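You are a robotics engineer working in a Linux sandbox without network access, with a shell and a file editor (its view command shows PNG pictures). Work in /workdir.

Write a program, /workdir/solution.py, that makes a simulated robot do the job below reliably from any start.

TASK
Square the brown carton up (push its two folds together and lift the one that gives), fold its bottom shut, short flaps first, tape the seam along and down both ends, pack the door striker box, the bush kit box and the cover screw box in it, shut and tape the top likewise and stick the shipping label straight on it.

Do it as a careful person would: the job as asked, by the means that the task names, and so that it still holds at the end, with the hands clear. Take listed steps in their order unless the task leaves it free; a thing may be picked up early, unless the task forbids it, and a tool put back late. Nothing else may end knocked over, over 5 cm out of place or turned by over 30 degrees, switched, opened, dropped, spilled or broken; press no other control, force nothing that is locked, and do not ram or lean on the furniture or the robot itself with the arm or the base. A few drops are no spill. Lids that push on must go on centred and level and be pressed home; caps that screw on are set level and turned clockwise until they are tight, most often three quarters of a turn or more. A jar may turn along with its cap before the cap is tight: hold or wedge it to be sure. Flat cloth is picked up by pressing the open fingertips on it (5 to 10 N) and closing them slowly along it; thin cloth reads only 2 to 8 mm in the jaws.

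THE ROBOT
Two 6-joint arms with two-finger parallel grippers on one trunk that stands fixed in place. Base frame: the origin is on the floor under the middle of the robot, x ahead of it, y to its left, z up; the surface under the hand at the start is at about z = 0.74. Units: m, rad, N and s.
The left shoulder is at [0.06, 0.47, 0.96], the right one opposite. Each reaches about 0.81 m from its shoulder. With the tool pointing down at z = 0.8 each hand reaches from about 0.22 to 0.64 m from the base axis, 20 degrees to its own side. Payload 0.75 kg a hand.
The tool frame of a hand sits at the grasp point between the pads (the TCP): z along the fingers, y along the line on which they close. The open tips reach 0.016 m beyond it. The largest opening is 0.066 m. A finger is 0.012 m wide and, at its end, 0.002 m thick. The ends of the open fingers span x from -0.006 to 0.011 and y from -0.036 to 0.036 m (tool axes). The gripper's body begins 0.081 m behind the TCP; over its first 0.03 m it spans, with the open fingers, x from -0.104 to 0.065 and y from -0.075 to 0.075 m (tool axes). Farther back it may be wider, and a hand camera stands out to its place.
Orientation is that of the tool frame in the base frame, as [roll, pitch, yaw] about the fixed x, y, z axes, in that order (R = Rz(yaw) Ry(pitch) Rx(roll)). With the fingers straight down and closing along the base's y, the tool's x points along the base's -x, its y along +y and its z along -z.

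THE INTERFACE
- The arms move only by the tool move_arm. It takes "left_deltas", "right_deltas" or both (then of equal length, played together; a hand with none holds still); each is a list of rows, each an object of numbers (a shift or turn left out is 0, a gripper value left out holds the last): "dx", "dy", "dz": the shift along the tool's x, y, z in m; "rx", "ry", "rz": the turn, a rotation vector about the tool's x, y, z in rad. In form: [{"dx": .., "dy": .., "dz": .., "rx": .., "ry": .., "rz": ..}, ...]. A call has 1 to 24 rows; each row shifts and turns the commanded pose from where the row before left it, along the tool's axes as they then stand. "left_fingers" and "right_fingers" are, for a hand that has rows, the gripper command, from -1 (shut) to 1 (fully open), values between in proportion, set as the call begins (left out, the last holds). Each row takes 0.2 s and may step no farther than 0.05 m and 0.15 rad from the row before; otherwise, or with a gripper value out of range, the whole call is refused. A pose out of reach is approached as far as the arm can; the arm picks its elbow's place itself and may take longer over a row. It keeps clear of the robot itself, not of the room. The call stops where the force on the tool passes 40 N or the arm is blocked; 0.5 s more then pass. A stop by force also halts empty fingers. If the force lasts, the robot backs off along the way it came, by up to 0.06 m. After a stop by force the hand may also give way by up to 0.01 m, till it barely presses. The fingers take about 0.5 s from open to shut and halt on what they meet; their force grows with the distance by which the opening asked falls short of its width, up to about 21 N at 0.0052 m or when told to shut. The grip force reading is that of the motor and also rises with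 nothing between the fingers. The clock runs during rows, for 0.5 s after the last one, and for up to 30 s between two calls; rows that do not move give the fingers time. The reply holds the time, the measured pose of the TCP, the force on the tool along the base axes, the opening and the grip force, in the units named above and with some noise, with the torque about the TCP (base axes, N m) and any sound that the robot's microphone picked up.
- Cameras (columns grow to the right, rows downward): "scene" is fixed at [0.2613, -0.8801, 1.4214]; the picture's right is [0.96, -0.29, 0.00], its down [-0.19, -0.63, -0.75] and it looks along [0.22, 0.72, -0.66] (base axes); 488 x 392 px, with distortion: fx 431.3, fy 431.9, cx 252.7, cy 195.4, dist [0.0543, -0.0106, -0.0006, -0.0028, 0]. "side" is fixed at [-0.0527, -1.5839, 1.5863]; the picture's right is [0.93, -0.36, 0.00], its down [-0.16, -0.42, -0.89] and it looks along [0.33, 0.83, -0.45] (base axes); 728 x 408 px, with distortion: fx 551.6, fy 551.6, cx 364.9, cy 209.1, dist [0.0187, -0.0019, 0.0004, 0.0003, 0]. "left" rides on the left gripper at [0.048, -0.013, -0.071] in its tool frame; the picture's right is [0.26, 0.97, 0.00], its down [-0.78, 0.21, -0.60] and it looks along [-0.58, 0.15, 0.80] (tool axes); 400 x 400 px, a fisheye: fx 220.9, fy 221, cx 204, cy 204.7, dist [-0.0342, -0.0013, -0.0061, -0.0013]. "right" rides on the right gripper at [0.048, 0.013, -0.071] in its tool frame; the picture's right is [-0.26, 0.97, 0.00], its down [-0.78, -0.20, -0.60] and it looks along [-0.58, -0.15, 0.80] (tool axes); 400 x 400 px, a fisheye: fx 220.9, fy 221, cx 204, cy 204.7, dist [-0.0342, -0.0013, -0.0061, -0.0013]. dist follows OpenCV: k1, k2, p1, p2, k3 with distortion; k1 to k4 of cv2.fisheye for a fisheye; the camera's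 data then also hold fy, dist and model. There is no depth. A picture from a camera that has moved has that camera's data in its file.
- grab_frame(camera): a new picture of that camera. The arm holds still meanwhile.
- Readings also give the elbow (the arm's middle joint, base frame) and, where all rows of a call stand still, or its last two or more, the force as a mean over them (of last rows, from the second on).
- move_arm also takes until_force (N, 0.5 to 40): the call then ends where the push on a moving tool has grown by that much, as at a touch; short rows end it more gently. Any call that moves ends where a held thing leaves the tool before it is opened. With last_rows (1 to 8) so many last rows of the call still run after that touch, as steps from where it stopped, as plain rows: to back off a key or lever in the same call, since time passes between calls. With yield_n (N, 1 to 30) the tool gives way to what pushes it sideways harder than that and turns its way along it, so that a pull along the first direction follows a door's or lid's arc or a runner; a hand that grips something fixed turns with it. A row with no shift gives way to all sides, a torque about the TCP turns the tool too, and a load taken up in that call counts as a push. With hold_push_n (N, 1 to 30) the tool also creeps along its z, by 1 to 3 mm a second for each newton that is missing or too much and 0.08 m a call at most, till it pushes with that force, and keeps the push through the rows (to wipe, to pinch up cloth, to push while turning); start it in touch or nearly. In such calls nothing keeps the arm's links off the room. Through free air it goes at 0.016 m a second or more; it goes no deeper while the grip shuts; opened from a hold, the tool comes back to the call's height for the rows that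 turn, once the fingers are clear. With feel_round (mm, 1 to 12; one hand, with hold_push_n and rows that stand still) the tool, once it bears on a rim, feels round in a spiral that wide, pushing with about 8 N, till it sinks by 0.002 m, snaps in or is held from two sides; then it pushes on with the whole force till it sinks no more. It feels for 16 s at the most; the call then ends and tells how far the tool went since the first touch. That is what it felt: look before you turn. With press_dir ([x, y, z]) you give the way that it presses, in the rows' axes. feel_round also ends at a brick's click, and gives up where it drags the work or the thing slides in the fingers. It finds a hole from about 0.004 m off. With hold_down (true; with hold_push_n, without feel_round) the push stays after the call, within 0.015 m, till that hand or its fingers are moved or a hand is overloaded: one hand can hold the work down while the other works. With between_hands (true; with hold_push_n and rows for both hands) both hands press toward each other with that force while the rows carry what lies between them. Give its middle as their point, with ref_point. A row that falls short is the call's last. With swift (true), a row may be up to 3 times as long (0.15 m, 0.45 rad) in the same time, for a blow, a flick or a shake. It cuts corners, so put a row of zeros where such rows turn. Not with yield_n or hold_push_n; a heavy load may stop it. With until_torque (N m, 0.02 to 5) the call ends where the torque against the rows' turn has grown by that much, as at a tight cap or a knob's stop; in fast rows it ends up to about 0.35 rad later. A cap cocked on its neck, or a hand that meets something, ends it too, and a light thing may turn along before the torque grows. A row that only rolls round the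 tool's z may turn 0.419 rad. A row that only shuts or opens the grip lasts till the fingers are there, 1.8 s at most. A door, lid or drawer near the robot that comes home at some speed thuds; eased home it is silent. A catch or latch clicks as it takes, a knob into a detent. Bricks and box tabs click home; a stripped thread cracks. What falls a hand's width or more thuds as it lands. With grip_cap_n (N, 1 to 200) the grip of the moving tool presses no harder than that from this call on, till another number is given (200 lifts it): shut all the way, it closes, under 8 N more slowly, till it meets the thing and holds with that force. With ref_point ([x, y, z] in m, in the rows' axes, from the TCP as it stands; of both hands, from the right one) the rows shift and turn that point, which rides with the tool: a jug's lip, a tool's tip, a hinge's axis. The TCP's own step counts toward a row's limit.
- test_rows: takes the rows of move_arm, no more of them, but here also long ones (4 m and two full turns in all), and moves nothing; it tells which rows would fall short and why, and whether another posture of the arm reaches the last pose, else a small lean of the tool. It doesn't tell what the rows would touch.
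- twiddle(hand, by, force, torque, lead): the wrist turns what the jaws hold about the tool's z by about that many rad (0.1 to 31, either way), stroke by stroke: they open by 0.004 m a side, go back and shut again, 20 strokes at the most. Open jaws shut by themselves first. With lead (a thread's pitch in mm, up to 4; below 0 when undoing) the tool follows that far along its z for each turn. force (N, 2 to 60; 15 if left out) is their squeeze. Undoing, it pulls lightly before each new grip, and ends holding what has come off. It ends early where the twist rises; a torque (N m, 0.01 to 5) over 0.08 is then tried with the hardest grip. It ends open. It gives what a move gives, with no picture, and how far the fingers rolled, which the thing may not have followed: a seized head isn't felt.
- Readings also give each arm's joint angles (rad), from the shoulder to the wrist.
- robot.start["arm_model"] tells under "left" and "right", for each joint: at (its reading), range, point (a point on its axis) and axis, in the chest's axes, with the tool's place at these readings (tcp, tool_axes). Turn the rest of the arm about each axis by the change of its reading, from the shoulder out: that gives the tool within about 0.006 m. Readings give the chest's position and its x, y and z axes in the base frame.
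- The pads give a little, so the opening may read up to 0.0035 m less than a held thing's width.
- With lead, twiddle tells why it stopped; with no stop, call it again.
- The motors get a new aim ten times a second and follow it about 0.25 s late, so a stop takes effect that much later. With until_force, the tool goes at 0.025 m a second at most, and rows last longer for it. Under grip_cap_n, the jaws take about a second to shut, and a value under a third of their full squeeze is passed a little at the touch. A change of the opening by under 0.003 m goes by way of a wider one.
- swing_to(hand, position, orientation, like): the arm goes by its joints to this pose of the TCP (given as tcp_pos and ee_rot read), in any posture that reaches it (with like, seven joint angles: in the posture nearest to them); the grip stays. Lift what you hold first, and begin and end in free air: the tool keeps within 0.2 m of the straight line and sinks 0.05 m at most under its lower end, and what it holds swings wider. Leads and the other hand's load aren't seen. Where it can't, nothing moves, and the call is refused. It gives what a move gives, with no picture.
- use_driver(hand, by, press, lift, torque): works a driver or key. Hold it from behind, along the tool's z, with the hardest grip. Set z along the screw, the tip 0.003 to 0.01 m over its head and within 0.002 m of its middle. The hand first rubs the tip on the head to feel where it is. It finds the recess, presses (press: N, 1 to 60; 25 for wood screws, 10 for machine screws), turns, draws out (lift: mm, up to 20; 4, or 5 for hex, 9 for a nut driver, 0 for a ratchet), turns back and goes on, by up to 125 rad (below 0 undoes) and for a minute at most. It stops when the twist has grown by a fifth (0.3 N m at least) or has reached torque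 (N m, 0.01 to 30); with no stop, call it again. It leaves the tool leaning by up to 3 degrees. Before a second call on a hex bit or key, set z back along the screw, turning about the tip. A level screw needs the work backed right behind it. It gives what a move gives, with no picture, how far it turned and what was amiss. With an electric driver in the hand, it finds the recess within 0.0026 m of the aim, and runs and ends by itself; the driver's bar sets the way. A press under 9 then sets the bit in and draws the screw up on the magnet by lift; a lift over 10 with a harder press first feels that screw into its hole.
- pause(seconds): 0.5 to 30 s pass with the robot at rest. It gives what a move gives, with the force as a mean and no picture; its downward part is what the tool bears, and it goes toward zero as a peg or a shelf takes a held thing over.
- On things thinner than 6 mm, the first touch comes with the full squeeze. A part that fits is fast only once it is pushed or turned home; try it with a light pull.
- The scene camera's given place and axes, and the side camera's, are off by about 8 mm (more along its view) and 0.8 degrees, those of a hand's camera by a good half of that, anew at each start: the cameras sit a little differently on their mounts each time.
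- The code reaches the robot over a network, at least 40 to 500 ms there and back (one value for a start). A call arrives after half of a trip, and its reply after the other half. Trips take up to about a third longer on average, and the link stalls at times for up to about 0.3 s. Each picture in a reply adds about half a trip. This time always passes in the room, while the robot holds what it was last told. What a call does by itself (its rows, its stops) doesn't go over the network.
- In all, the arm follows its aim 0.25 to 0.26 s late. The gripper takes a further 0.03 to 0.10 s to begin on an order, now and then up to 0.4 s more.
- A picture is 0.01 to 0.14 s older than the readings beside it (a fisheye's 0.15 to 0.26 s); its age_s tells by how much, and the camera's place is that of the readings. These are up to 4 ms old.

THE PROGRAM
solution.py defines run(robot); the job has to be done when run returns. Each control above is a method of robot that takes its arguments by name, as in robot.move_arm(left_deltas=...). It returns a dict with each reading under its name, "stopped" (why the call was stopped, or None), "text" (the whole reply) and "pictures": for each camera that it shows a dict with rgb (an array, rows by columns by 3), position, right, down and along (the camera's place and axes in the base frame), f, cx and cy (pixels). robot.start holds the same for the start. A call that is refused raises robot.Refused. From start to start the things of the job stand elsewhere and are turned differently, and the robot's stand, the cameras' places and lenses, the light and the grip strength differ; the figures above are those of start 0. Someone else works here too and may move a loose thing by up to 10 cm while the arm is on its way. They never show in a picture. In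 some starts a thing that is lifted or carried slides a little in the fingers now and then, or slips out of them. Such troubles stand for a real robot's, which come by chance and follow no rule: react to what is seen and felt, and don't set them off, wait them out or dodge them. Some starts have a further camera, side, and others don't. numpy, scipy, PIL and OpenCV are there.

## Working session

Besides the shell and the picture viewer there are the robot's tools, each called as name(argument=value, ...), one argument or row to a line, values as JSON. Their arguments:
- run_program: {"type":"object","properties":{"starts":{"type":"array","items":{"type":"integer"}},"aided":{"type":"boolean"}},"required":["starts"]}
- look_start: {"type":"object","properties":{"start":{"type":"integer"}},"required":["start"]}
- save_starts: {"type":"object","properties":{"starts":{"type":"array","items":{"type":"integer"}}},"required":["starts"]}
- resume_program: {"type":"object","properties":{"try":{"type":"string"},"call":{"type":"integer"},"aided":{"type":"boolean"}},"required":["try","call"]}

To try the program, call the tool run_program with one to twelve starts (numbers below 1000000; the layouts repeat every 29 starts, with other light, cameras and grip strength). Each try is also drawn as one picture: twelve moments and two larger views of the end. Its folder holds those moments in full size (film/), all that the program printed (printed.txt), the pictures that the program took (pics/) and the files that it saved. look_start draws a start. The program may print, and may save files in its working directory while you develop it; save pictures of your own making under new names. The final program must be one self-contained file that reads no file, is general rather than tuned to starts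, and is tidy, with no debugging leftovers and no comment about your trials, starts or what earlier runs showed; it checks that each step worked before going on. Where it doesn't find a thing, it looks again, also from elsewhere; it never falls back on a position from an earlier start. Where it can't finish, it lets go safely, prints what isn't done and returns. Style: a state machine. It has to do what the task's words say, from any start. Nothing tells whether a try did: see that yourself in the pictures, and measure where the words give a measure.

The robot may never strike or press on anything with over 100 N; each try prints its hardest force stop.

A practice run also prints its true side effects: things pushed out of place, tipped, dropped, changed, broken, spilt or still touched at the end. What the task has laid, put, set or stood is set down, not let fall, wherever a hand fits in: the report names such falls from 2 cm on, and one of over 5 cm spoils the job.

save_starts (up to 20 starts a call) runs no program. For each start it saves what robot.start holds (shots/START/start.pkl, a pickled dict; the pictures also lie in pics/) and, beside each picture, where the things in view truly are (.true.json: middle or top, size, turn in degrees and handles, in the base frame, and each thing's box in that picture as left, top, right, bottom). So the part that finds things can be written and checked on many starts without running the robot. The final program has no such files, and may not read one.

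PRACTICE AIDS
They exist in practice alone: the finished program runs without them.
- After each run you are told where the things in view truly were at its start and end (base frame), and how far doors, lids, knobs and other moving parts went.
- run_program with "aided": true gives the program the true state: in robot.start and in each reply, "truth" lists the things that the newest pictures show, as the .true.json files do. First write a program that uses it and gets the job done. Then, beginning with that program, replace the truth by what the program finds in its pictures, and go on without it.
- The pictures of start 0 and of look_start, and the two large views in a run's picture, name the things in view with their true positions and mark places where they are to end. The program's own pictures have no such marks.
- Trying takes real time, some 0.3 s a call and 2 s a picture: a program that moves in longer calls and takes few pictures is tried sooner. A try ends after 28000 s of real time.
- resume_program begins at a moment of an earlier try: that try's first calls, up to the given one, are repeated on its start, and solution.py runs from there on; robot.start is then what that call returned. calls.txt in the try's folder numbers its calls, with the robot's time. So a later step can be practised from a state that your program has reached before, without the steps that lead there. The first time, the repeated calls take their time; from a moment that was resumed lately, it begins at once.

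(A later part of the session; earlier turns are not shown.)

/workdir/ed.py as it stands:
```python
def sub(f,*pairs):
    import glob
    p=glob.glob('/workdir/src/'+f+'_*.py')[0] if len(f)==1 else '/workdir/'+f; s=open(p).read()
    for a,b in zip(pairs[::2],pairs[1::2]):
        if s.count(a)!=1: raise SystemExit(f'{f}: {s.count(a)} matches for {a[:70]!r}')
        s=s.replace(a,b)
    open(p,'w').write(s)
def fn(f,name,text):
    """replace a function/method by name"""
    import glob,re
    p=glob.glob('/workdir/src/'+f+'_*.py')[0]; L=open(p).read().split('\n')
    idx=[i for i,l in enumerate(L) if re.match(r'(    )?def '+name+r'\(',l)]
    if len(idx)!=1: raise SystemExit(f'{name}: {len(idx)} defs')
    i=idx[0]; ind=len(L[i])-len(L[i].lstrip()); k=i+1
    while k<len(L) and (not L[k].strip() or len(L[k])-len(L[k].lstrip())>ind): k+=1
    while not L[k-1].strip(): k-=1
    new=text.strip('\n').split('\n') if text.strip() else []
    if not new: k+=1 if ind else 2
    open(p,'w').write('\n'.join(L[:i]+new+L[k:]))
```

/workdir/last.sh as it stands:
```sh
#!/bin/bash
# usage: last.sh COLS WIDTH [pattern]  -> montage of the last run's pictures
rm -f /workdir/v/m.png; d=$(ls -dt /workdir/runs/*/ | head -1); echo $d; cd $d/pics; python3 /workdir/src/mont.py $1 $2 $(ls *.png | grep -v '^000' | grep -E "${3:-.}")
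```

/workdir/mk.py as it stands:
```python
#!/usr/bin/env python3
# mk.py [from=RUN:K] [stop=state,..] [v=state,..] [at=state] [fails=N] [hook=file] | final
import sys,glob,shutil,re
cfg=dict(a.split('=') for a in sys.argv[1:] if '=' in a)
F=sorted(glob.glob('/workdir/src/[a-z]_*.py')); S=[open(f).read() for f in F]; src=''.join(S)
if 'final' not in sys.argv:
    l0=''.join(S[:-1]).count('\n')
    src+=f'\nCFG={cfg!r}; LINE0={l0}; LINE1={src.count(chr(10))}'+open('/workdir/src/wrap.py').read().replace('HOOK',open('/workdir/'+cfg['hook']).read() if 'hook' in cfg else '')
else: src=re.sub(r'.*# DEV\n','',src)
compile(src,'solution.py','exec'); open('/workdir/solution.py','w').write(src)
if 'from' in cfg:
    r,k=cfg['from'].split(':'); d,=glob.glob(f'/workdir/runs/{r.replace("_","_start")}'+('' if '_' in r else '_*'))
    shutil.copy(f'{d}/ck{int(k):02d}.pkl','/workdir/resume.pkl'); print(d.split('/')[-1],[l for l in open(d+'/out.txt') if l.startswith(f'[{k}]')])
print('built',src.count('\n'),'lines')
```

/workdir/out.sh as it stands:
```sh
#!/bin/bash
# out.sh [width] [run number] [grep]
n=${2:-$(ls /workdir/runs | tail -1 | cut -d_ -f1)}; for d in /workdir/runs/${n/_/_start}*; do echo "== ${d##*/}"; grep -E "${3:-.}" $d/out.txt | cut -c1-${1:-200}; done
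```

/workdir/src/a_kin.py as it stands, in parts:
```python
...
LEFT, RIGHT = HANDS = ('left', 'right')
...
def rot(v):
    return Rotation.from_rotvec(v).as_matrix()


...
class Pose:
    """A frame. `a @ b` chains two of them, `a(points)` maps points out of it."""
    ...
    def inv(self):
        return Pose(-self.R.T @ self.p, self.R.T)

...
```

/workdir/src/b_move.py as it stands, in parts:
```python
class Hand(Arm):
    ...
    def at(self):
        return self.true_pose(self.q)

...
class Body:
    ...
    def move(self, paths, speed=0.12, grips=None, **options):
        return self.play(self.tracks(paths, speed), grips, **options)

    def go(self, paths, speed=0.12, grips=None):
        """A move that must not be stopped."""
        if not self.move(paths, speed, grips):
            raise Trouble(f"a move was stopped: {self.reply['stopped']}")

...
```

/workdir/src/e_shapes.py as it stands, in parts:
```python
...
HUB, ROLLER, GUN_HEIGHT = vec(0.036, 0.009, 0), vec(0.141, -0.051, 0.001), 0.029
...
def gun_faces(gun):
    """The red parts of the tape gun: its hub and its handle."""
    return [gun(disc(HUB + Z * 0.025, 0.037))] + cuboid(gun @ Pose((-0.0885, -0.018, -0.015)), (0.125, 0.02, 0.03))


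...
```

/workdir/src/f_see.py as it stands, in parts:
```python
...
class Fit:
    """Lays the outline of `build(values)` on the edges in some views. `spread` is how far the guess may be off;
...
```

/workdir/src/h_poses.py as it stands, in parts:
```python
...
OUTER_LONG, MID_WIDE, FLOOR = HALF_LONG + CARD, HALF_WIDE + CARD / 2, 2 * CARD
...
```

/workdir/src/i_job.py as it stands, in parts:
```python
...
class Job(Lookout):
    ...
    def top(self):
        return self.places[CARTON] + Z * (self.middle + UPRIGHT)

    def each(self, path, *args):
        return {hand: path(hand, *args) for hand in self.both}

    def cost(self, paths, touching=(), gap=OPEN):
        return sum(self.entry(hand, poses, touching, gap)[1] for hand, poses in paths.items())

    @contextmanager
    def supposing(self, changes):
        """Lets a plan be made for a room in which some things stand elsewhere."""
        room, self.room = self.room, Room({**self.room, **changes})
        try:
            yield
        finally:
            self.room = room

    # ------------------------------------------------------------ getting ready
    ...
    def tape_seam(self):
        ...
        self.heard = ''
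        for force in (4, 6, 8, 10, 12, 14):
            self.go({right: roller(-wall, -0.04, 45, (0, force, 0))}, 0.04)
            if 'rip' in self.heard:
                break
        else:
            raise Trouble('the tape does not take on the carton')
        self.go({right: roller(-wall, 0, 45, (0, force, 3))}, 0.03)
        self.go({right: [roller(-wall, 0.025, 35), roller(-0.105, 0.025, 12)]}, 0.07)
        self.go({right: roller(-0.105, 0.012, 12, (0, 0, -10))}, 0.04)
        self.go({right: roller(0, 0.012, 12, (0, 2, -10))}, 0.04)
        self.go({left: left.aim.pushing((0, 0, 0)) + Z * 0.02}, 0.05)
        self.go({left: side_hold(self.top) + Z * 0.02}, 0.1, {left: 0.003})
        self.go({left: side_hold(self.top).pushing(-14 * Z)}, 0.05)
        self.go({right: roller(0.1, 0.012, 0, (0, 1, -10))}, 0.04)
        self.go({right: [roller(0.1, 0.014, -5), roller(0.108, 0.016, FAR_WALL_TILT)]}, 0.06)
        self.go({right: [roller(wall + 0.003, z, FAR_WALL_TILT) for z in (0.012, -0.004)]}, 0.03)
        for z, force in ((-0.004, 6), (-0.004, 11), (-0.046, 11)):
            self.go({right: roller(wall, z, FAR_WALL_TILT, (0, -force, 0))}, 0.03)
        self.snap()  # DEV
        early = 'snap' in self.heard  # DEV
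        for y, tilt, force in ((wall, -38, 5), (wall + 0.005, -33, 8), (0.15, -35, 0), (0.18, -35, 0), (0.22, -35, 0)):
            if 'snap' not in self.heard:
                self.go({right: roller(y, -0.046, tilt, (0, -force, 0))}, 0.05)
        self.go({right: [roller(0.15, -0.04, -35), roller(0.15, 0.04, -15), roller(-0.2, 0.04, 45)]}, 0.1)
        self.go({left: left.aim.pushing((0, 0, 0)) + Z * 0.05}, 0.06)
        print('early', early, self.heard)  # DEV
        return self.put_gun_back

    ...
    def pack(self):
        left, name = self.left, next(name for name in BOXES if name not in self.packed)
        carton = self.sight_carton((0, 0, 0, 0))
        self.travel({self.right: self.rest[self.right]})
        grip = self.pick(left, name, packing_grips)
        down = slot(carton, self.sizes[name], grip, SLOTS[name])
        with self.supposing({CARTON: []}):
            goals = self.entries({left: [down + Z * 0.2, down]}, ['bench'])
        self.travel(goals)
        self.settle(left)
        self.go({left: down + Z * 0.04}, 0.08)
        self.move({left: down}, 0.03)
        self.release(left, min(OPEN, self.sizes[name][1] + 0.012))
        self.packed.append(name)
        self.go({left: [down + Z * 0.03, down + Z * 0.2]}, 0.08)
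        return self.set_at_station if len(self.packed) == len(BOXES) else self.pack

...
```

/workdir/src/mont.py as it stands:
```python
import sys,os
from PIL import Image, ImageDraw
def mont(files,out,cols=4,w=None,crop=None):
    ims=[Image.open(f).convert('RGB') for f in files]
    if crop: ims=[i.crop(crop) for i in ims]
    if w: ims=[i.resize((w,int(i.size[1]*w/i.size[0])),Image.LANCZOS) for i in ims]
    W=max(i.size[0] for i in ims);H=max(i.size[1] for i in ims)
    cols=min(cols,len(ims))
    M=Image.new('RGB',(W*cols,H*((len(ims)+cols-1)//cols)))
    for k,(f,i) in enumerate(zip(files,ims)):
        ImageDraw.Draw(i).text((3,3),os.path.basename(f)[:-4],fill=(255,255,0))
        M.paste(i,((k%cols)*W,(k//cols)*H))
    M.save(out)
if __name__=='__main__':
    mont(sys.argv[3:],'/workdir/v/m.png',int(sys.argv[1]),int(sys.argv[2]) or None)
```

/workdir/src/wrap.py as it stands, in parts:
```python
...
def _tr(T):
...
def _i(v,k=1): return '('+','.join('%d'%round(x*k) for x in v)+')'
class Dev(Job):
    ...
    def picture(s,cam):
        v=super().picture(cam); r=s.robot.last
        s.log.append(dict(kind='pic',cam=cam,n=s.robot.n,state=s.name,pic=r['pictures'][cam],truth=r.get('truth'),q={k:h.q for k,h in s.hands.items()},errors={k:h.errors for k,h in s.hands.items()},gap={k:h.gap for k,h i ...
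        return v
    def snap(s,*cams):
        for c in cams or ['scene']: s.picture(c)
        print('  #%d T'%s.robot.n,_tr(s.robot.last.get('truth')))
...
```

```bash
cd /workdir; ./out.sh 190
```

```text
== 067_start18
[7] fold_short_flaps #140 t294 r0
  #141 L329 l(300,50,1069)e(1,-1,-1)F(0,1,0)g0.0 r(433,-233,1063)e(-1,1,2)F(2,1,-2)g0.0
  #142 L332 l(308,49,1062)e(1,1,1)F(2,-5,0)g0.0
  #143 L332 l(292,56,980)e(1,1,-1)F(0,0,3)g0.0
  #144 L332 r(455,-234,980)e(0,0,0)F(0,0,2)g0.0
  #145 L333 l(340,-29,892)e(1,-4,7)F(-2,4,3)g0.0 r(408,-149,892)e(-2,4,2)F(1,2,4)g0.0
  #147 T yaw-60 tilt90 in[0.379,-0.089,0.911] lbf=126.9 lw=87.5 rbf=126.6 rw=87.5
  #148 L336 l(298,45,1030)e(0,-1,0)F(2,-4,0)g0.0 r(449,-223,1030)e(-1,2,-1)F(-6,-1,-1)g0.0
  #149 L337 l(298,45,1030)e(-1,1,-2)F(2,-2,-1)g66.1 r(449,-223,1030)e(-1,1,-1)F(-2,0,-1)g66.1
  #150 L338 l(277,44,1064)e(1,0,-3)F(0,4,-2)g66.1
  #153 L338 r(413,-243,1059)e(0,1,-1)F(5,1,1)g66.1
  #156 carton True (376,-93) 29.9 op91 (0,82,-1,82) | T yaw-60 tilt90 in[0.379,-0.089,0.911] lbf=76.3 lw=87.4 rbf=76 rw=87.4
[8] fold_long_flaps #156 t331 r44
  #157 L343 l(277,44,1064)e(1,-1,-2)F(0,2,-1)g39.9 r(413,-243,1059)e(-1,0,-2)F(4,0,1)g66.1
  #158 L346 r(350,-108,1055)e(1,-1,-1)F(-4,-5,-3)g66.1
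  #159 L346 l(354,118,1088)e(0,-1,1)F(2,-4,-1)g39.9
  #160 L346 l(346,104,1076)e(1,1,-1)F(-3,3,0)g39.9
  #161 L346 l(357,93,996)e(1,1,0)F(-2,3,3)g39.9
  #162 L347 l(392,33,976)e(1,2,0)F(-2,4,1)g39.9 r(350,-108,960)e(0,1,1)F(1,1,2)g66.1
  #163 L348 l(392,33,976)e(-1,-1,-1)F(-3,4,2)g39.9
  #164 L348 l(392,33,976)e(-1,-1,-3)F(-2,2,-1)g39.9
  #165 L384 l(392,33,976)e(0,-1,-2)F(-2,1,0)g2.4
  #166 T yaw-60 tilt90 in[0.378,-0.089,0.911] lbf=76.3 lw=87.3 rbf=76 rw=87.3
  #167 L351 r(350,-108,917)e(1,0,2)F(-1,0,3)g63.0
  #168 L352 l(350,8,951)e(3,0,1)F(2,0,5)g2.4
  #169 T yaw-60 tilt90 bbf=52.4 in[0.378,-0.09,0.911] lbf=90.2 lw=87.6 rbf=97.8 rw=87.6
  #170 L354 r(350,-108,1055)e(-1,0,-2)F(-4,-5,-2)g39.5
  #171 L355 l(341,3,927)e(2,0,4)F(-2,5,6)g2.4
  #172 L358 r(394,-280,996)e(0,-1,-1)F(-1,1,1)g39.5
  #173 L359 r(360,-219,976)e(1,0,-1)F(5,0,-2)g39.5
  #174 L384 r(360,-219,976)e(0,-1,-1)F(3,-2,0)g2.4
  #175 L363 r(410,-190,927)e(1,-1,2)F(-7,-3,3)g2.4 l(341,3,927)e(5,0,4)F(0,2,3)g2.8
  #177 T yaw-60 tilt90 bbf=75.6 btf=1.4 fbf=77.4 in[0.381,-0.091,0.911] lbf=89.4 lw=87.6 rbf=89.3 rw=87.6
  #178 L367 l(350,8,951)e(3,0,-1)F(2,-2,0)g2.4
  #179 L368 l(350,8,951)e(4,1,0)F(2,-2,-3)g20.3
  #180 L369 l(324,63,1006)e(1,-2,2)F(2,-4,-3)g20.3
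  #181 L372 l(324,63,1006)e(1,-2,1)F(2,-3,-3)g65.8
  #182 L372 l(333,68,1060)e(-1,0,0)F(-1,0,-2)g65.8
  #183 L372 l(355,14,1173)e(1,0,-1)F(-2,5,-4)g65.8
  #184 L372 l(376,-2,1015)e(0,0,0)F(0,-2,2)g65.8
  #185 L373 l(376,-2,985)e(-1,0,0)F(0,0,2)g65.8
  #186 L374 l(337,-24,944)e(7,3,4)F(1,3,10)g65.8
  #187 T yaw-60 tilt90 bbf=71.9 fbf=77.6 in[0.379,-0.089,0.911] lbf=89.4 lw=87.7 rbf=89.2 rw=87.7
  #188 L376 r(410,-190,927)e(1,0,4)F(-1,-2,4)g8.0
  #189 L377 r(440,-242,929)e(-1,1,-1)F(-6,-1,2)g8.8
  #190 L378 l(335,-25,937)e(5,1,3)F(3,-2,12)g65.1 r(460,-277,979)e(-1,1,-1)F(-1,-1,-2)g8.8
  #191 L380 r(454,-238,1020)e(-1,0,-1)F(0,0,-3)g8.8
  #194 carton True (374,-94) 30.8 op92 (85,90,86,90) | T yaw-59 tilt90 bbf=86.7 fbf=87.6 ftf=1.1 in[0.378,-0.091,0.911] lbf=89.6 lw=87.5 rbf=89.6 rw=87.5
[9] take_gun #194 t408 r137
  #195 L415 r(454,-238,1020)e(0,-1,0)F(0,0,-2)g65.8
  #196 L419 r(428,-442,850)e(25,58,35)F(6,0,-2)g65.8
  #197 L419 r(428,-442,850)e(0,1,0)F(5,2,-2)g65.8
  #199 measure tape gun True (479,-418) 9 err (-5,-2)-0.9
  #200 L429 r(429,-445,760)e(-1,2,-1)F(2,0,1)g50.0
  #201 L430 r(429,-445,760)e(-1,1,-1)F(0,0,1)g50.0
  #202 L430 r(429,-445,760)e(-2,0,-1)F(-2,1,1)g50.0
  #203 L431 r(429,-445,760)e(-2,-1,-1)F(-1,2,4)g21.7
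  #204 L437 r(570,-610,759)e(0,-2,3)F(-7,2,0)g21.7
  #205 L439 r(492,-553,853)e(1,0,-1)F(2,-2,0)g21.7
  #206 L441 r(492,-553,883)e(1,1,1)F(2,-1,-10)g21.7
[10] tape_seam #206 t440 r179
  #207 L459 r(531,-336,995)e(0,0,-1)F(6,0,-8)g21.7
  #208 L462 r(531,-336,995)e(0,3,-1)F(5,-2,-5)g21.7
  #209 L462 r(531,-336,995)e(-1,3,0)F(5,-3,-6)g21.7
  #210 L462 r(531,-336,995)e(-1,4,1)F(6,-3,-6)g21.7
  #211 L462 r(531,-336,995)e(-2,5,1)F(6,-4,-6)g21.7 heard: rip
  #212 L467 r(531,-336,1035)e(-2,9,1)F(2,-4,-8)g22.0 heard: rip
  #213 L468 r(475,-242,1130)e(0,-1,0)F(1,0,-8)g21.7
  #214 L469 r(475,-242,1117)e(4,-3,-5)F(1,-2,2)g21.7 heard: rip
  #215 L470 r(421,-152,1117)e(18,-22,-11)F(3,-13,-4)g28.7 heard: rip
  #216 L471 l(335,-25,957)e(1,1,-1)F(2,-3,-2)g65.8 heard: snap
  #217 L472 l(411,-31,951)e(0,0,1)F(-6,6,0)g2.4
  #218 L473 l(411,-31,931)e(-2,3,-14)F(1,0,1)g2.4
  #219 L474 r(349,-31,1128)e(5,-1,-11)F(-1,-6,-4)g21.7
  #220 L475 r(245,144,1051)e(2,0,4)F(0,-8,-4)g21.7
  #221 L476 r(235,161,1031)e(2,1,15)F(-1,1,3)g21.7
  #222 L478 r(236,158,1031)e(21,-7,5)F(1,8,-5)g21.7
  #223 L478 r(236,158,1031)e(33,-12,4)F(1,6,-5)g21.7
  #224 L478 r(236,158,989)e(37,-13,17)F(-1,1,4)g21.7
  #225 T yaw-39 tilt90 bbf=89.8 fbf=89.7 in[0.309,0.14,0.911] lbf=89.7 lw=87.7 rbf=89.7 rw=87.7
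  #226 L484 r(569,-400,1075)e(-139,236,44)F(4,5,-5)g21.7
  #227 L484 r(569,-400,1075)e(1,-4,-1)F(-5,1,-4)g21.7
  #228 L485 l(411,-31,981)e(5,4,-6)F(-1,0,-2)g2.4
early True  rip rip rip rip snap
[11] put_gun_back #228 t495 r258
  #229 L491 r(491,-553,853)e(2,-1,4)F(-4,1,4)g21.7
  #230 L494 r(570,-609,752)e(2,-3,6)F(-7,2,2)g21.7
  #231 L495 r(428,-447,757)e(3,-5,2)F(5,-2,-2)g21.7
  #232 L216 r(428,-447,757)e(2,-3,1)F(4,0,-2)g49.7
  #233 L498 r(428,-447,847)e(1,-2,1)F(-1,1,-3)g65.8
  #234 L499 l(411,-31,981)e(4,2,0)F(5,-4,0)g66.1
  #235 L500 l(379,64,1032)e(0,0,0)F(5,-4,1)g66.1
  #238 L500 r(406,-269,1004)e(0,1,0)F(0,0,-2)g65.8
  #241 carton False (374,-94) 30.8 op92 (90,90,90,90) | T yaw-23 tilt90 bbf=89.7 fbf=89.7 ftf=-1.3 in[0.308,0.181,0.911] lbf=89.7 lw=87.7 rbf=89.7 rw=87.7
  #246 carton False (374,-94) 30.8 op92 (90,90,90,90) | T yaw-23 tilt90 bbf=89.7 fbf=89.7 ftf=-1.3 in[0.308,0.181,0.911] lbf=89.7 lw=87.7 rbf=89.7 rw=87.7
Traceback (most recent call last):
  File "solution.py", line 1900, in step
    return super().step(state)
  File "solution.py", line 1826, in step
    return state()
  File "solution.py", line 1784, in put_gun_back
    self.sight_carton((90, 90, 90, 90))
  File "solution.py", line 1134, in sight_carton
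    raise Trouble('the carton does not stand as it should')
<run_path>.Trouble: the carton does not stand as it should
  #248 T yaw-23 tilt90 bbf=89.7 fbf=89.7 ftf=-1.3 in[0.308,0.181,0.911] lbf=89.7 lw=87.7 rbf=89.7 rw=87.7
[12] end #248
END t527 r300
```

```bash
cd /workdir; ls runs/067_start18/film runs/067_start18/pics | tr '\n' ' '; cat exp_stroke.py | tail -32; cat exp_stroke2.py | tail -30
```

```text
runs/067_start18/film: 00_0s.png 01_27s.png 02_71s.png 03_106s.png 04_140s.png 05_203s.png 06_251s.png 07_333s.png 08_380s.png 09_433s.png 10_528s.png 11_531s.png  runs/067_start18/pics: 171_scene.json 171_scene.png 179_scene.json 179_scene.png 184_left.json 184_left.png 187_right.json 187_right.png 188_scene.json 188_scene.png 199_scene.json 199_scene.png 202_scene.json 202_scene.png 211_scene.json 211_scene.png 221_scene.json 221_scene.png 227_right.json 227_right.png 228_scene.json 228_scene.png 233_right.json 233_right.png 262_scene.json 262_scene.png 275_left.json 275_left.png 278_right.json 278_right.png 279_scene.json 279_scene.png 281_left.json 281_left.png 283_right.json 283_right.png 284_scene.json 284_scene.png 285_scene.json 285_scene.png 286_side.json 286_side.png def run(robot):
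    b=Dev(robot,13); L,R=b.left,b.right
    T=Pose((0.372,-0.090,0.9185),rz(29*DEG)); b.mem['T']=T
    Gn=Pose((0.484,-0.516,0.769),rz(10*DEG)); H=GC
    b.turn_joints({R:R.solve(Gn@GC+Z*0.12)},{R:0.05}); b.move({R:Gn@GC},0.08); b.settle(R); b.grip({R:0}); b.pic('right')
    ly=put(GC.p,R.shoulder*(1,1,0)+rz(-15*DEG)@vec(0.53,0,0.76),rz(77*DEG))
    R.load=(0.2,np.zeros(3)); R.bears_at=GC.inv(HUB)
    b.move({R:ly@GC},0.08); R.stride[3]=0.01; b.move({R:[tipped(ly,a)@GC for a in range(10,91,10)]},0.08); R.stride[3]=0.3; b.pic('right'); print((R.at@GC.inv).p)
    R.load=(0.65,GC.inv(0.01,0,0)); R.bears_at=GC.inv(ROLLER)
    b.move({R:R.aim+Z*0.03},0.06); b.pic('right'); print((R.at@GC.inv).p)
    def P(y,z,psi,f=(0,0,0)): return (T@put(ROLLER,(0,y,z),gunR(0,-Z,psi))@H).pushing(T.R@vec(*f))
    def rep(a): print('     ',a,(T.inv((R.at@H.inv)(ROLLER))*1e3).round(1))
    def rip(): return 'rip' in b.reply['text'].split('heard')[-1] and 'heard' in b.reply['text']
    psi=45
    b.move({R:[P(-0.19,-0.035,psi),P(-0.15,-0.035,psi),P(-0.125,-0.035,psi)]},0.06)
    b.pic('right'); print((R.at@GC.inv).p)
    if R.gap<0.01 and not b.dry: return
    for f in (2,4,6,8,10):
        b.move({R:P(-0.125,-0.035,psi,(0,f,0))},0.04); rep((psi,f))
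        if rip(): break
    b.move({R:P(-0.125,0.0,psi,(0,f,3))},0.03); rep('edge')
    b.move({R:[P(-0.126,0.018,30,(0,0,3)),P(-0.108,0.018,10,(0,0,2)),P(-0.105,0.0115,-10,(0,0,-10))]},0.04); rep('top')
    b.move({R:P(0.0,0.0115,-10,(0,3,-10))},0.04); rep('mid'); b.pic('scene')
    hold=T@put(tip,(0.055,0.03,0.001),aim(-150,45,0))
    b.move({L:L.aim.pushing((0,0,0))+Z*0.02},0.05); b.move({L:hold+Z*0.02},0.1,grips={L:0.003}); b.move({L:hold.pushing(-14*Z)},0.05)
    b.move({R:P(0.108,0.0115,-20,(0,3,-10))},0.04); rep('end'); b.pic('scene')
    b.move({R:[P(0.116,0.0115,-40,(0,2,-4)),P(0.123,0.006,-55,(0,0,-4)),P(0.125,-0.005,-62,(0,-4,-3))]},0.03); rep(0); b.pic('scene')
    for z,psi in ((-0.02,-62),(-0.04,-62),(-0.065,-62),(-0.065,-50),(-0.065,-40),(-0.065,-30)):
        b.move({R:P(0.125,z,psi,(0,-6,-3))},0.03); rep((z,psi))
    b.move({R:[P(0.17,-0.05,-35),P(0.17,0.05,-5),P(0.05,0.06,0)]},0.08); b.pic('scene','side','right')
def run(robot):
    b=Dev(robot,13); L,R=b.left,b.right
    T=Pose((0.373,-0.088,0.9185),rz(29.5*DEG)); b.mem['T']=T; H=GC-X*0.0035
    def P(y,z,psi,f=(0,0,0)): return (T@put(ROLLER,(-0.002,y,z),gunR(0,-Z,psi))@H).pushing(T.R@vec(*f))
    def rep(a): print('     ',a,(T.inv((R.at@H.inv)(ROLLER))*1e3).round(1))
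    b.move({R:[P(-0.126,0.025,35),P(-0.105,0.025,12)]},0.07); b.move({R:P(-0.105,0.012,12,(0,0,-10))},0.04); rep('top')
    b.move({R:P(0.0,0.012,12,(0,2,-10))},0.04); rep('mid'); b.pic('scene')
    hold=T@put(tip,(0.055,0.03,0.001),aim(-150,45,0))
    b.move({L:L.aim.pushing((0,0,0))+Z*0.02},0.05); b.move({L:hold+Z*0.02},0.1,grips={L:0.003}); b.move({L:hold.pushing(-14*Z)},0.05)
    b.move({R:P(0.10,0.012,0,(0,1,-10))},0.04); rep('end')
    b.move({R:[P(0.10,0.014,-5),P(0.108,0.016,-64)]},0.06); rep(0)
    b.move({R:[P(0.128,0.012,-64),P(0.128,-0.004,-64)]},0.03); rep(0); b.pic('scene')
    for z,psi,f in ((-0.004,-64,6),(-0.004,-64,11),(-0.03,-64,11),(-0.055,-64,11),(-0.055,-50,8),(-0.055,-40,5),(-0.055,-30,3)):
        b.move({R:P(0.124,z,psi,(0,-f,0))},0.03); rep((z,psi,f))
    b.move({R:[P(0.17,-0.05,-35),P(0.17,0.05,-5),P(-0.1,0.06,20)]},0.08)
    b.move({L:L.aim.pushing((0,0,0))+Z*0.04},0.05); b.turn_joints({L:eyeq(L,T(0.0,0.25,0.06),T(0,0.11,-0.02))}); b.pic('left')
```

View /workdir/runs/067_start18/film.png

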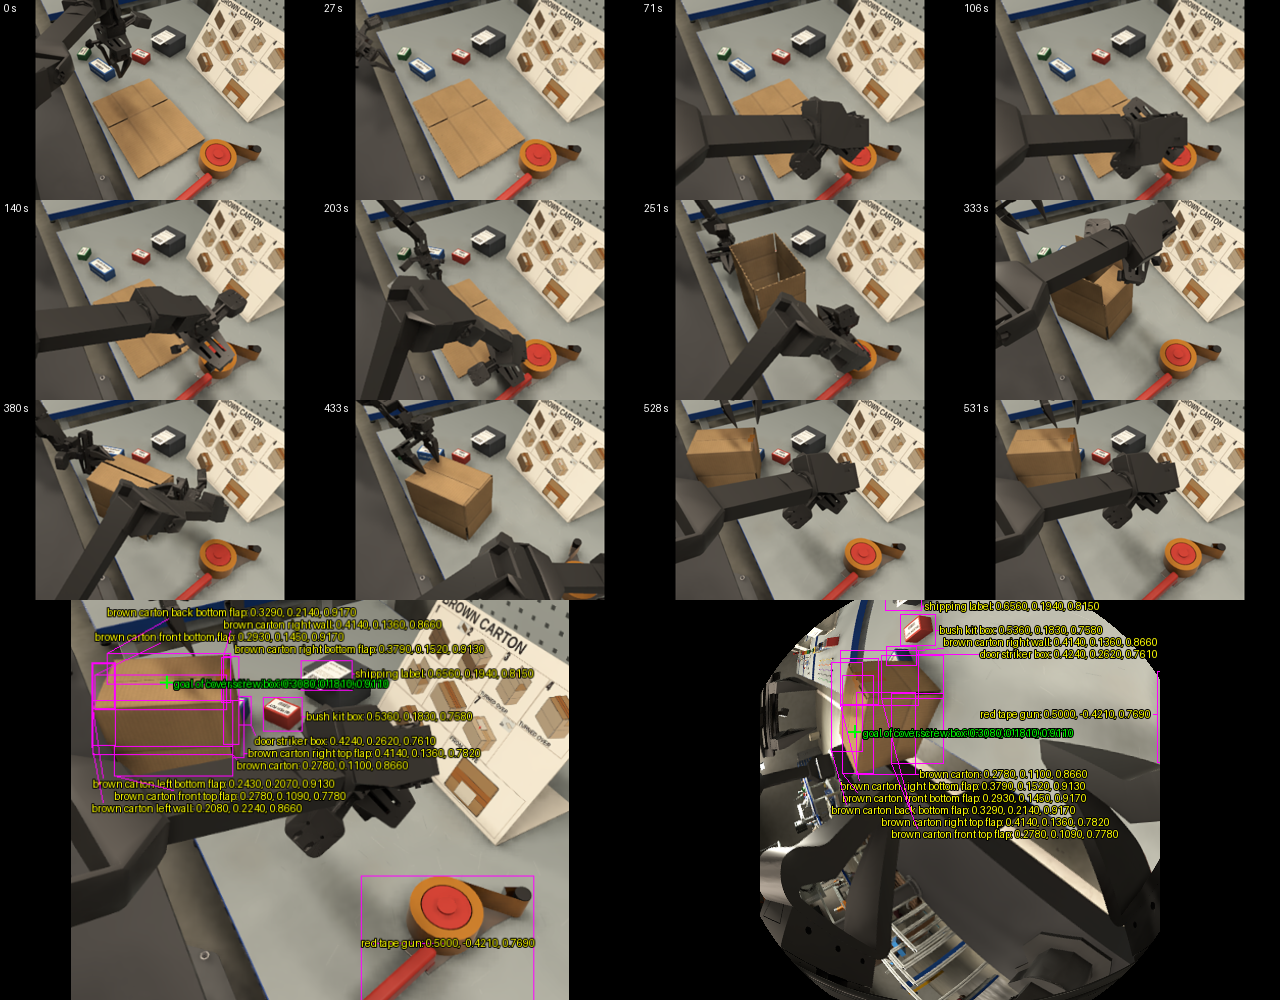

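```bash
cd /workdir; cat > hook.py <<'E'
def gunfit(s,tag=''):
    v=s.picture(RIGHT); r=s.right; g=s.gun_grip
    mk=lambda x: r.at@Pose(x[:3],rot(x[3:]))@g.inv
    f=Fit([v],'red',lambda x:gun_faces(mk(x))[:1],np.zeros(6),[0.01,0.002,0.006,0.02,0.2,0.05])
    t=s.robot.T.get('red tape gun'); G=mk(f.values)
    print('   gun',tag,_i(f.values,1e3),_i(f.doubt,1e3),'%.2f'%f.share,f.counts,'roller',_i(s.top.inv(G(ROLLER)),1e3),'c',_i(G.p,1e3),_i((r.at@g.inv).p,1e3),t['centre'],t['yaw'],t['tilt'],_tr(s.robot.last['truth']))
def tape_seam(s):
    left,right,roller,wall=s.left,s.right,s.roller,OUTER_LONG+0.0115
    gunfit(s,'up')
    s.go({right: [roller(y, -0.04, 45) for y in (-0.19, -0.15, -wall)]}, 0.07); gunfit(s,'wall')
    for force in (4,8,10): s.go({right: roller(-wall, -0.04, 45, (0, force, 0))}, 0.04)
    gunfit(s,'press')
    s.go({right: roller(-wall, 0, 45, (0, force, 3))}, 0.03)
    s.go({right: [roller(-wall, 0.025, 35), roller(-0.105, 0.025, 12)]}, 0.07); gunfit(s,'over')
    s.go({right: roller(-0.105, 0.012, 12, (0, 0, -10))}, 0.04); gunfit(s,'top'); s.picture('left'); s.picture('side')
    for y in (-0.08,-0.05,-0.025,0):
        s.go({right: roller(y, 0.012, 12, (0, 2, -10))}, 0.04); gunfit(s,y); s.picture('left')
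    s.picture('side'); s.picture('scene')
Dev.tape_seam=tape_seam
E
./mk.py from=067:10 v=tape_seam hook=hook.py
```

```text
067_start18 ['[10] tape_seam #206 t440 r179\n']
built 1935 lines
```

resume_program(
  try="067_start18",
  call=206,
  aided=true,
)

```text
start 18: the program ran to its end; ended at 497 s after 42 calls; force stops 0; side effects: sp carton back bottom is still touched; sp carton front bottom is still touched; sp gun is still touched; picture: runs/068_start18/film.png
truly, at the start (base frame, m): brown carton middle [0.393, -0.068, 0.742], turned -86.0 degrees; door striker box middle [0.352, 0.178, 0.761], turned -72.0 degrees; brown carton inside top [0.348, -0.072, 0.818], turned -86.0 degrees; bush kit box middle [0.536, 0.183, 0.758], turned 117.0 degrees; cover screw box middle [0.32, 0.33, 0.755], turned -131.0 degrees; shipping label middle [0.656, 0.194, 0.815], turned -73.0 degrees; brown carton front bottom flap middle [0.304, -0.075, 0.742], turned to 0.0 degrees (shut 90.0, open 0.0); brown carton left bottom flap middle [0.305, -0.04, 0.748], turned to 0.0 degrees (shut 90.0, open 0.0); brown carton left wall middle [0.39, -0.033, 0.748], turned to 2.0 degrees (shut 90.0, open 0.0); brown carton back bottom flap middle [0.315, -0.224, 0.751], turned to 0.0 degrees (shut 90.0, open 0.0); brown carton back wall middle [0.404, -0.218, 0.751], turned to 178.0 degrees (shut 90.0, open 0.0); brown carton right bottom flap middle [0.321, -0.259, 0.744], turned to -0.0 degrees (shut 90.0, open 0.0); brown carton right wall middle [0.406, -0.253, 0.744], turned to 2.0 degrees (shut 90.0, open 0.0); brown carton left top flap middle [0.475, -0.027, 0.748], turned to 0.0 degrees (shut 90.0, open 0.0); brown carton front top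 flap middle [0.481, -0.062, 0.742], turned to 0.0 degrees (shut 90.0, open 0.0); brown carton back top flap middle [0.492, -0.211, 0.751], turned to 0.0 degrees (shut 90.0, open 0.0)
truly, at the end (base frame, m): brown carton middle [0.311, -0.128, 0.867], turned -59.0 degrees; door striker box middle [0.424, 0.262, 0.761], turned -45.0 degrees; brown carton inside top [0.376, -0.089, 0.912], turned -59.0 degrees; bush kit box middle [0.536, 0.183, 0.758], turned 117.0 degrees; cover screw box middle [0.32, 0.33, 0.755], turned -131.0 degrees; shipping label middle [0.656, 0.194, 0.815], turned -73.0 degrees; brown carton left bottom flap middle [0.339, -0.029, 0.913], turned to 90.0 degrees (shut 90.0, open 0.0); brown carton left wall middle [0.321, 0.004, 0.866], turned to 87.7 degrees (shut 90.0, open 0.0); red tape gun middle [0.452, -0.205, 1.051], turned -67.0 degrees; brown carton front bottom flap middle [0.343, -0.109, 0.918], turned to 90.3 degrees (shut 90.0, open 0.0); brown carton back bottom flap middle [0.413, -0.074, 0.918], turned to 90.3 degrees (shut 90.0, open 0.0); brown carton back wall middle [0.446, -0.055, 0.867], turned to 92.3 degrees (shut 90.0, open 0.0); brown carton right bottom flap middle [0.417, -0.154, 0.915], turned to 90.0 degrees (shut 90.0, open 0.0); brown carton left top flap middle [0.321, 0.004, 0.781], turned to 0.0 degrees (shut 90.0, open 0.0); brown carton back top flap middle [0.446, -0.055, 0.778], turned to -0.8 degrees (shut 90.0, open 0.0); brown carton front top flap middle [0.312, -0.129, 0.778], turned to 1.5 degrees (shut 90.0, open 0.0)
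truly, parts that move: brown carton front bottom flap turns from 90 (shut) to 0 (open) degrees: 0 at the start, -0.6 to 90.3 on the way, 90.3 at the end; brown carton left bottom flap turns from 90 (shut) to 0 (open) degrees: 0 at the start, 0 to 126.9 on the way, 90 at the end; brown carton left wall turns from 90 (shut) to 0 (open) degrees: 2 at the start, 2 to 90 on the way, 87.7 at the end; brown carton back bottom flap turns from 90 (shut) to 0 (open) degrees: 0 at the start, -0.6 to 90.3 on the way, 90.3 at the end; brown carton back wall turns from 90 (shut) to 0 (open) degrees: 178 at the start, 90 to 178 on the way, 92.3 at the end; brown carton right bottom flap turns from 90 (shut) to 0 (open) degrees: -0 at the start, -0 to 126.6 on the way, 90 at the end; brown carton right wall turns from 90 (shut) to 0 (open) degrees: 2 at the start, 2 to 90 on the way, 87.6 at the end; brown carton left top flap turns from 90 (shut) to 0 (open) degrees: 0 at the start, 0 to 0 on the way, 0 at the end
```

```bash
cd /workdir; ./out.sh 250; ./last.sh 4 330 'left|side|scene'
```

```text
== 068_start18
[10] tape_seam #206 t440 r0
   gun up (0,0,0,0,-13,2) (3,2,5,19,102,31) 0.95 [20] roller (-7,-303,-81) c (492,-505,845) (491,-505,845) [0.498, -0.504, 0.847] 80.0 90 yaw-59 tilt90 bbf=89.9 fbf=90 ftf=1.5 in[0.378,-0.091,0.911] lbf=89.7 lw=87.7 rbf=89.7
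  #209 L542 r(531,-336,995)e(1,0,-1)F(5,1,-8)g21.7
   gun wall (1,0,0,0,-11,-1) (3,2,5,19,102,30) 0.90 [20] roller (2,-126,-43) c (510,-318,941) (509,-318,941) [0.515, -0.317, 0.943] 123.0 89 yaw-59 tilt90 bbf=89.9 fbf=90 ftf=1.5 in[0.378,-0.091,0.911] lbf=89.7 lw=87.7 rbf=89.7
  #212 L542 r(531,-336,995)e(0,1,-1)F(6,-2,-8)g21.7
  #213 L542 r(531,-336,995)e(-1,3,0)F(6,-4,-6)g21.7 heard: rip
  #214 L542 r(531,-336,995)e(-1,5,1)F(7,-4,-6)g21.7
   gun press (1,0,0,-3,34,-15) (3,2,5,19,108,36) 0.90 [18] roller (-7,-123,-45) c (506,-314,942) (507,-313,944) [0.514, -0.313, 0.944] 124.0 90 yaw-59 tilt90 bbf=90 fbf=90 ftf=1.5 in[0.377,-0.091,0.911] lbf=89.7 lw=87.7 rbf=89.7
  #217 L542 r(531,-336,1035)e(-3,9,1)F(1,-4,-9)g22.0 heard: rip
  #218 L542 r(475,-242,1130)e(1,-2,0)F(1,-1,-8)g21.7
   gun over (1,0,0,-1,-3,-3) (3,2,4,19,108,34) 0.95 [19] roller (0,-109,24) c (471,-254,1070) (471,-254,1071) [0.478, -0.254, 1.072] 123.0 90 yaw-59 tilt90 bbf=90.2 fbf=90.2 ftf=1.5 in[0.377,-0.091,0.911] lbf=89.9 lw=87.7 rbf=89.9
  #221 L542 r(475,-242,1117)e(5,-4,-5)F(1,-1,2)g21.7 heard: rip
   gun top (2,0,0,-1,1,-3) (3,2,5,19,108,34) 0.95 [19] roller (-1,-117,4) c (474,-258,1052) (474,-258,1054) [0.481, -0.257, 1.055] 129.0 89 yaw-59 tilt90 bbf=90.3 fbf=90.3 ftf=1.5 in[0.377,-0.091,0.911] lbf=90 lw=87.8 rbf=90
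  #227 L542 r(462,-220,1117)e(7,-9,-10)F(3,-4,-4)g23.1 heard: rip
   gun -0.08 (2,0,-1,-2,101,-21) (4,2,5,20,106,37) 0.65 [15] roller (-25,-104,-2) c (458,-247,1048) (463,-243,1048) [0.474, -0.247, 1.049] 162.0 88 yaw-59 tilt90 bbf=90.3 fbf=90.3 ftf=1.5 in[0.377,-0.091,0.911] lbf=90 lw=87.8 rbf=90
  #232 L542 r(447,-195,1117)e(9,-12,-13)F(0,-8,-4)g25.2
   gun -0.05 (1,0,0,0,-9,0) (4,2,6,20,191,50) 0.05 [17] roller (-1,-74,-6) c (450,-219,1045) (450,-220,1046) [0.464, -0.23, 1.048] -75.0 88 yaw-59 tilt90 bbf=90.3 fbf=90.3 ftf=1.5 in[0.377,-0.091,0.911] lbf=90 lw=87.8 rbf=90
  #237 L542 r(434,-173,1117)e(12,-15,-13)F(1,-10,-4)g26.9
   gun -0.025 (0,0,0,0,3,0) (5,2,6,20,171,49) 0.05 [20] roller (-1,-56,-5) c (440,-202,1046) (440,-202,1046) [0.457, -0.217, 1.049] -69.0 88 yaw-59 tilt90 bbf=90.3 fbf=90.3 ftf=1.5 in[0.377,-0.09,0.911] lbf=90 lw=87.7 rbf=90
  #242 L542 r(421,-152,1117)e(18,-21,-13)F(2,-15,-4)g28.7
   gun 0 (0,0,0,0,-1,0) (5,2,6,20,172,49) 0.05 [20] roller (3,-43,-6) c (434,-188,1046) (434,-188,1046) [0.452, -0.206, 1.051] -68.0 88 yaw-59 tilt90 bbf=90.3 fbf=90.3 ftf=1.5 in[0.376,-0.089,0.912] lbf=90 lw=87.7 rbf=90
END t495 r96
/workdir/runs/068_start18/
```

View /workdir/v/m.png

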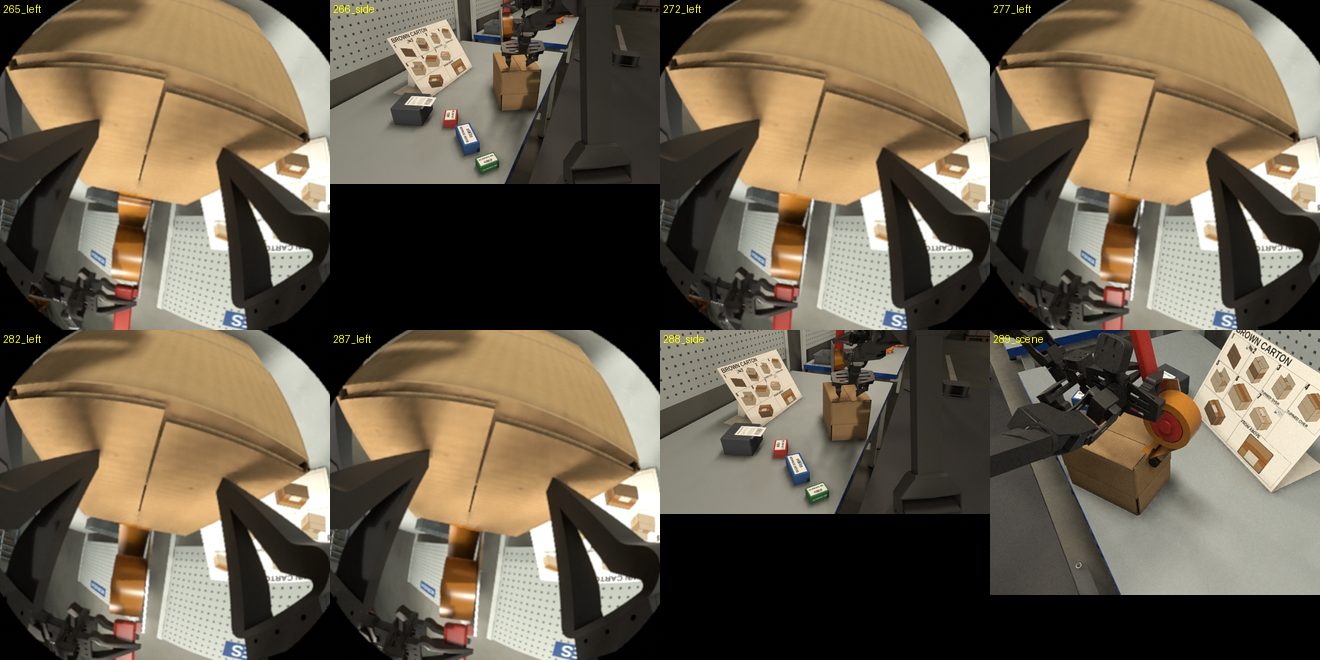

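```bash
cd /workdir; python3 - <<'E'
from ed import *
sub('i',"""        self.go({right: [roller(-wall, 0.025, 35), roller(-0.105, 0.025, 12)]}, 0.07)
        self.go({right: roller(-0.105, 0.012, 12, (0, 0, -10))}, 0.04)
        self.go({right: roller(0, 0.012, 12, (0, 2, -10))}, 0.04)
""","""        self.go({right: roller(-wall, 0.022, 35)}, 0.07)
        for y in (-0.099, -0.092, -0.085):
            self.go({right: [roller(-0.11, 0.024, 12), roller(y, 0.02, 12), roller(y, 0.012, 12, (0, 2, -10))]}, 0.04)
            print('   land', self.roller_at().round(4))  # DEV
            if self.roller_at()[1] > -OUTER_LONG + 0.002:
                break
        self.go({right: roller(0, 0.012, 12, (0, 2, -10))}, 0.04)
        print('   mid', self.roller_at().round(4))  # DEV
""","""    @contextmanager
    def level_wrist""","""    def roller_at(self):
        return self.top.inv(self.right.at(self.right.bears_at))

    @contextmanager
    def level_wrist""","""FAR_WALL_TILT, (0, -force, 0))}, 0.03)
""","""FAR_WALL_TILT, (0, -force, 0))}, 0.03)
            print('   far', self.roller_at().round(4))  # DEV
""","""        self.go({right: [roller(0.1, 0.014, -5)""","""        print('   end', self.roller_at().round(4))  # DEV
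        self.go({right: [roller(0.1, 0.014, -5)""",
"""        self.move({left: down}, 0.03)
""","""        self.move({left: down}, 0.03)
        self.snap('left', 'scene')  # DEV
""")
E
./mk.py from=067:10 v=tape_seam,turn_over,pack stop=fold_short_flaps
```

```text
067_start18 ['[10] tape_seam #206 t440 r179\n']
built 1927 lines
```

resume_program(
  try="067_start18",
  call=206,
  aided=true,
)

```text
start 18: the program ran to its end; ended at 646 s after 91 calls; force stops 0; side effects: none; picture: runs/069_start18/film.png
truly, at the start (base frame, m): brown carton middle [0.393, -0.068, 0.742], turned -86.0 degrees; door striker box middle [0.352, 0.178, 0.761], turned -72.0 degrees; brown carton inside top [0.348, -0.072, 0.818], turned -86.0 degrees; bush kit box middle [0.536, 0.183, 0.758], turned 117.0 degrees; cover screw box middle [0.32, 0.33, 0.755], turned -131.0 degrees; shipping label middle [0.656, 0.194, 0.815], turned -73.0 degrees; brown carton front bottom flap middle [0.304, -0.075, 0.742], turned to 0.0 degrees (shut 90.0, open 0.0); brown carton left bottom flap middle [0.305, -0.04, 0.748], turned to 0.0 degrees (shut 90.0, open 0.0); brown carton left wall middle [0.39, -0.033, 0.748], turned to 2.0 degrees (shut 90.0, open 0.0); brown carton back bottom flap middle [0.315, -0.224, 0.751], turned to 0.0 degrees (shut 90.0, open 0.0); brown carton back wall middle [0.404, -0.218, 0.751], turned to 178.0 degrees (shut 90.0, open 0.0); brown carton right bottom flap middle [0.321, -0.259, 0.744], turned to -0.0 degrees (shut 90.0, open 0.0); brown carton right wall middle [0.406, -0.253, 0.744], turned to 2.0 degrees (shut 90.0, open 0.0); brown carton left top flap middle [0.475, -0.027, 0.748], turned to 0.0 degrees (shut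 90.0, open 0.0); brown carton front top flap middle [0.481, -0.062, 0.742], turned to 0.0 degrees (shut 90.0, open 0.0); brown carton back top flap middle [0.492, -0.211, 0.751], turned to 0.0 degrees (shut 90.0, open 0.0)
truly, at the end (base frame, m): brown carton middle [0.449, 0.003, 0.792], turned -91.0 degrees; door striker box middle [0.424, 0.262, 0.761], turned -45.0 degrees; bush kit box middle [0.536, 0.183, 0.758], turned 117.0 degrees; cover screw box middle [0.32, 0.33, 0.755], turned -131.0 degrees; shipping label middle [0.656, 0.194, 0.815], turned -73.0 degrees; brown carton left top flap middle [0.375, 0.114, 0.877], turned to -0.0 degrees (shut 90.0, open 0.0); brown carton left wall middle [0.375, 0.114, 0.792], turned to 87.8 degrees (shut 90.0, open 0.0); brown carton left bottom flap middle [0.375, 0.076, 0.746], turned to 89.8 degrees (shut 90.0, open 0.0); brown carton back top flap middle [0.295, 0.001, 0.881], turned to 0.1 degrees (shut 90.0, open 0.0); brown carton back wall middle [0.295, 0.001, 0.792], turned to 92.2 degrees (shut 90.0, open 0.0); brown carton back bottom flap middle [0.334, 0.0, 0.742], turned to 90.1 degrees (shut 90.0, open 0.0); brown carton front top flap middle [0.448, 0.003, 0.881], turned to 1.2 degrees (shut 90.0, open 0.0); brown carton right top flap middle [0.37, -0.11, 0.877], turned to 0.0 degrees (shut 90.0, open 0.0); label feeder middle [0.687, 0.203, 0.777], turned -73.0 degrees; brown carton right wall middle [0.369, -0.11, 0.792], turned to 87.8 degrees (shut 90.0, open 0.0)
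truly, parts that move: brown carton front bottom flap turns from 90 (shut) to 0 (open) degrees: 0 at the start, 0 to 90.3 on the way, 90.1 at the end; brown carton left bottom flap turns from 90 (shut) to 0 (open) degrees: 0 at the start, 0 to 90 on the way, 89.8 at the end; brown carton left wall turns from 90 (shut) to 0 (open) degrees: 2 at the start, 2 to 87.8 on the way, 87.8 at the end; brown carton back bottom flap turns from 90 (shut) to 0 (open) degrees: 0 at the start, 0 to 90.3 on the way, 90.1 at the end; brown carton back wall turns from 90 (shut) to 0 (open) degrees: 178 at the start, 92.2 to 178 on the way, 92.2 at the end; brown carton right bottom flap turns from 90 (shut) to 0 (open) degrees: -0 at the start, -0 to 90 on the way, 89.8 at the end; brown carton right wall turns from 90 (shut) to 0 (open) degrees: 2 at the start, 2 to 87.8 on the way, 87.8 at the end; brown carton left top flap turns from 90 (shut) to 0 (open) degrees: 0 at the start, 0 to 0 on the way, -0 at the end
```

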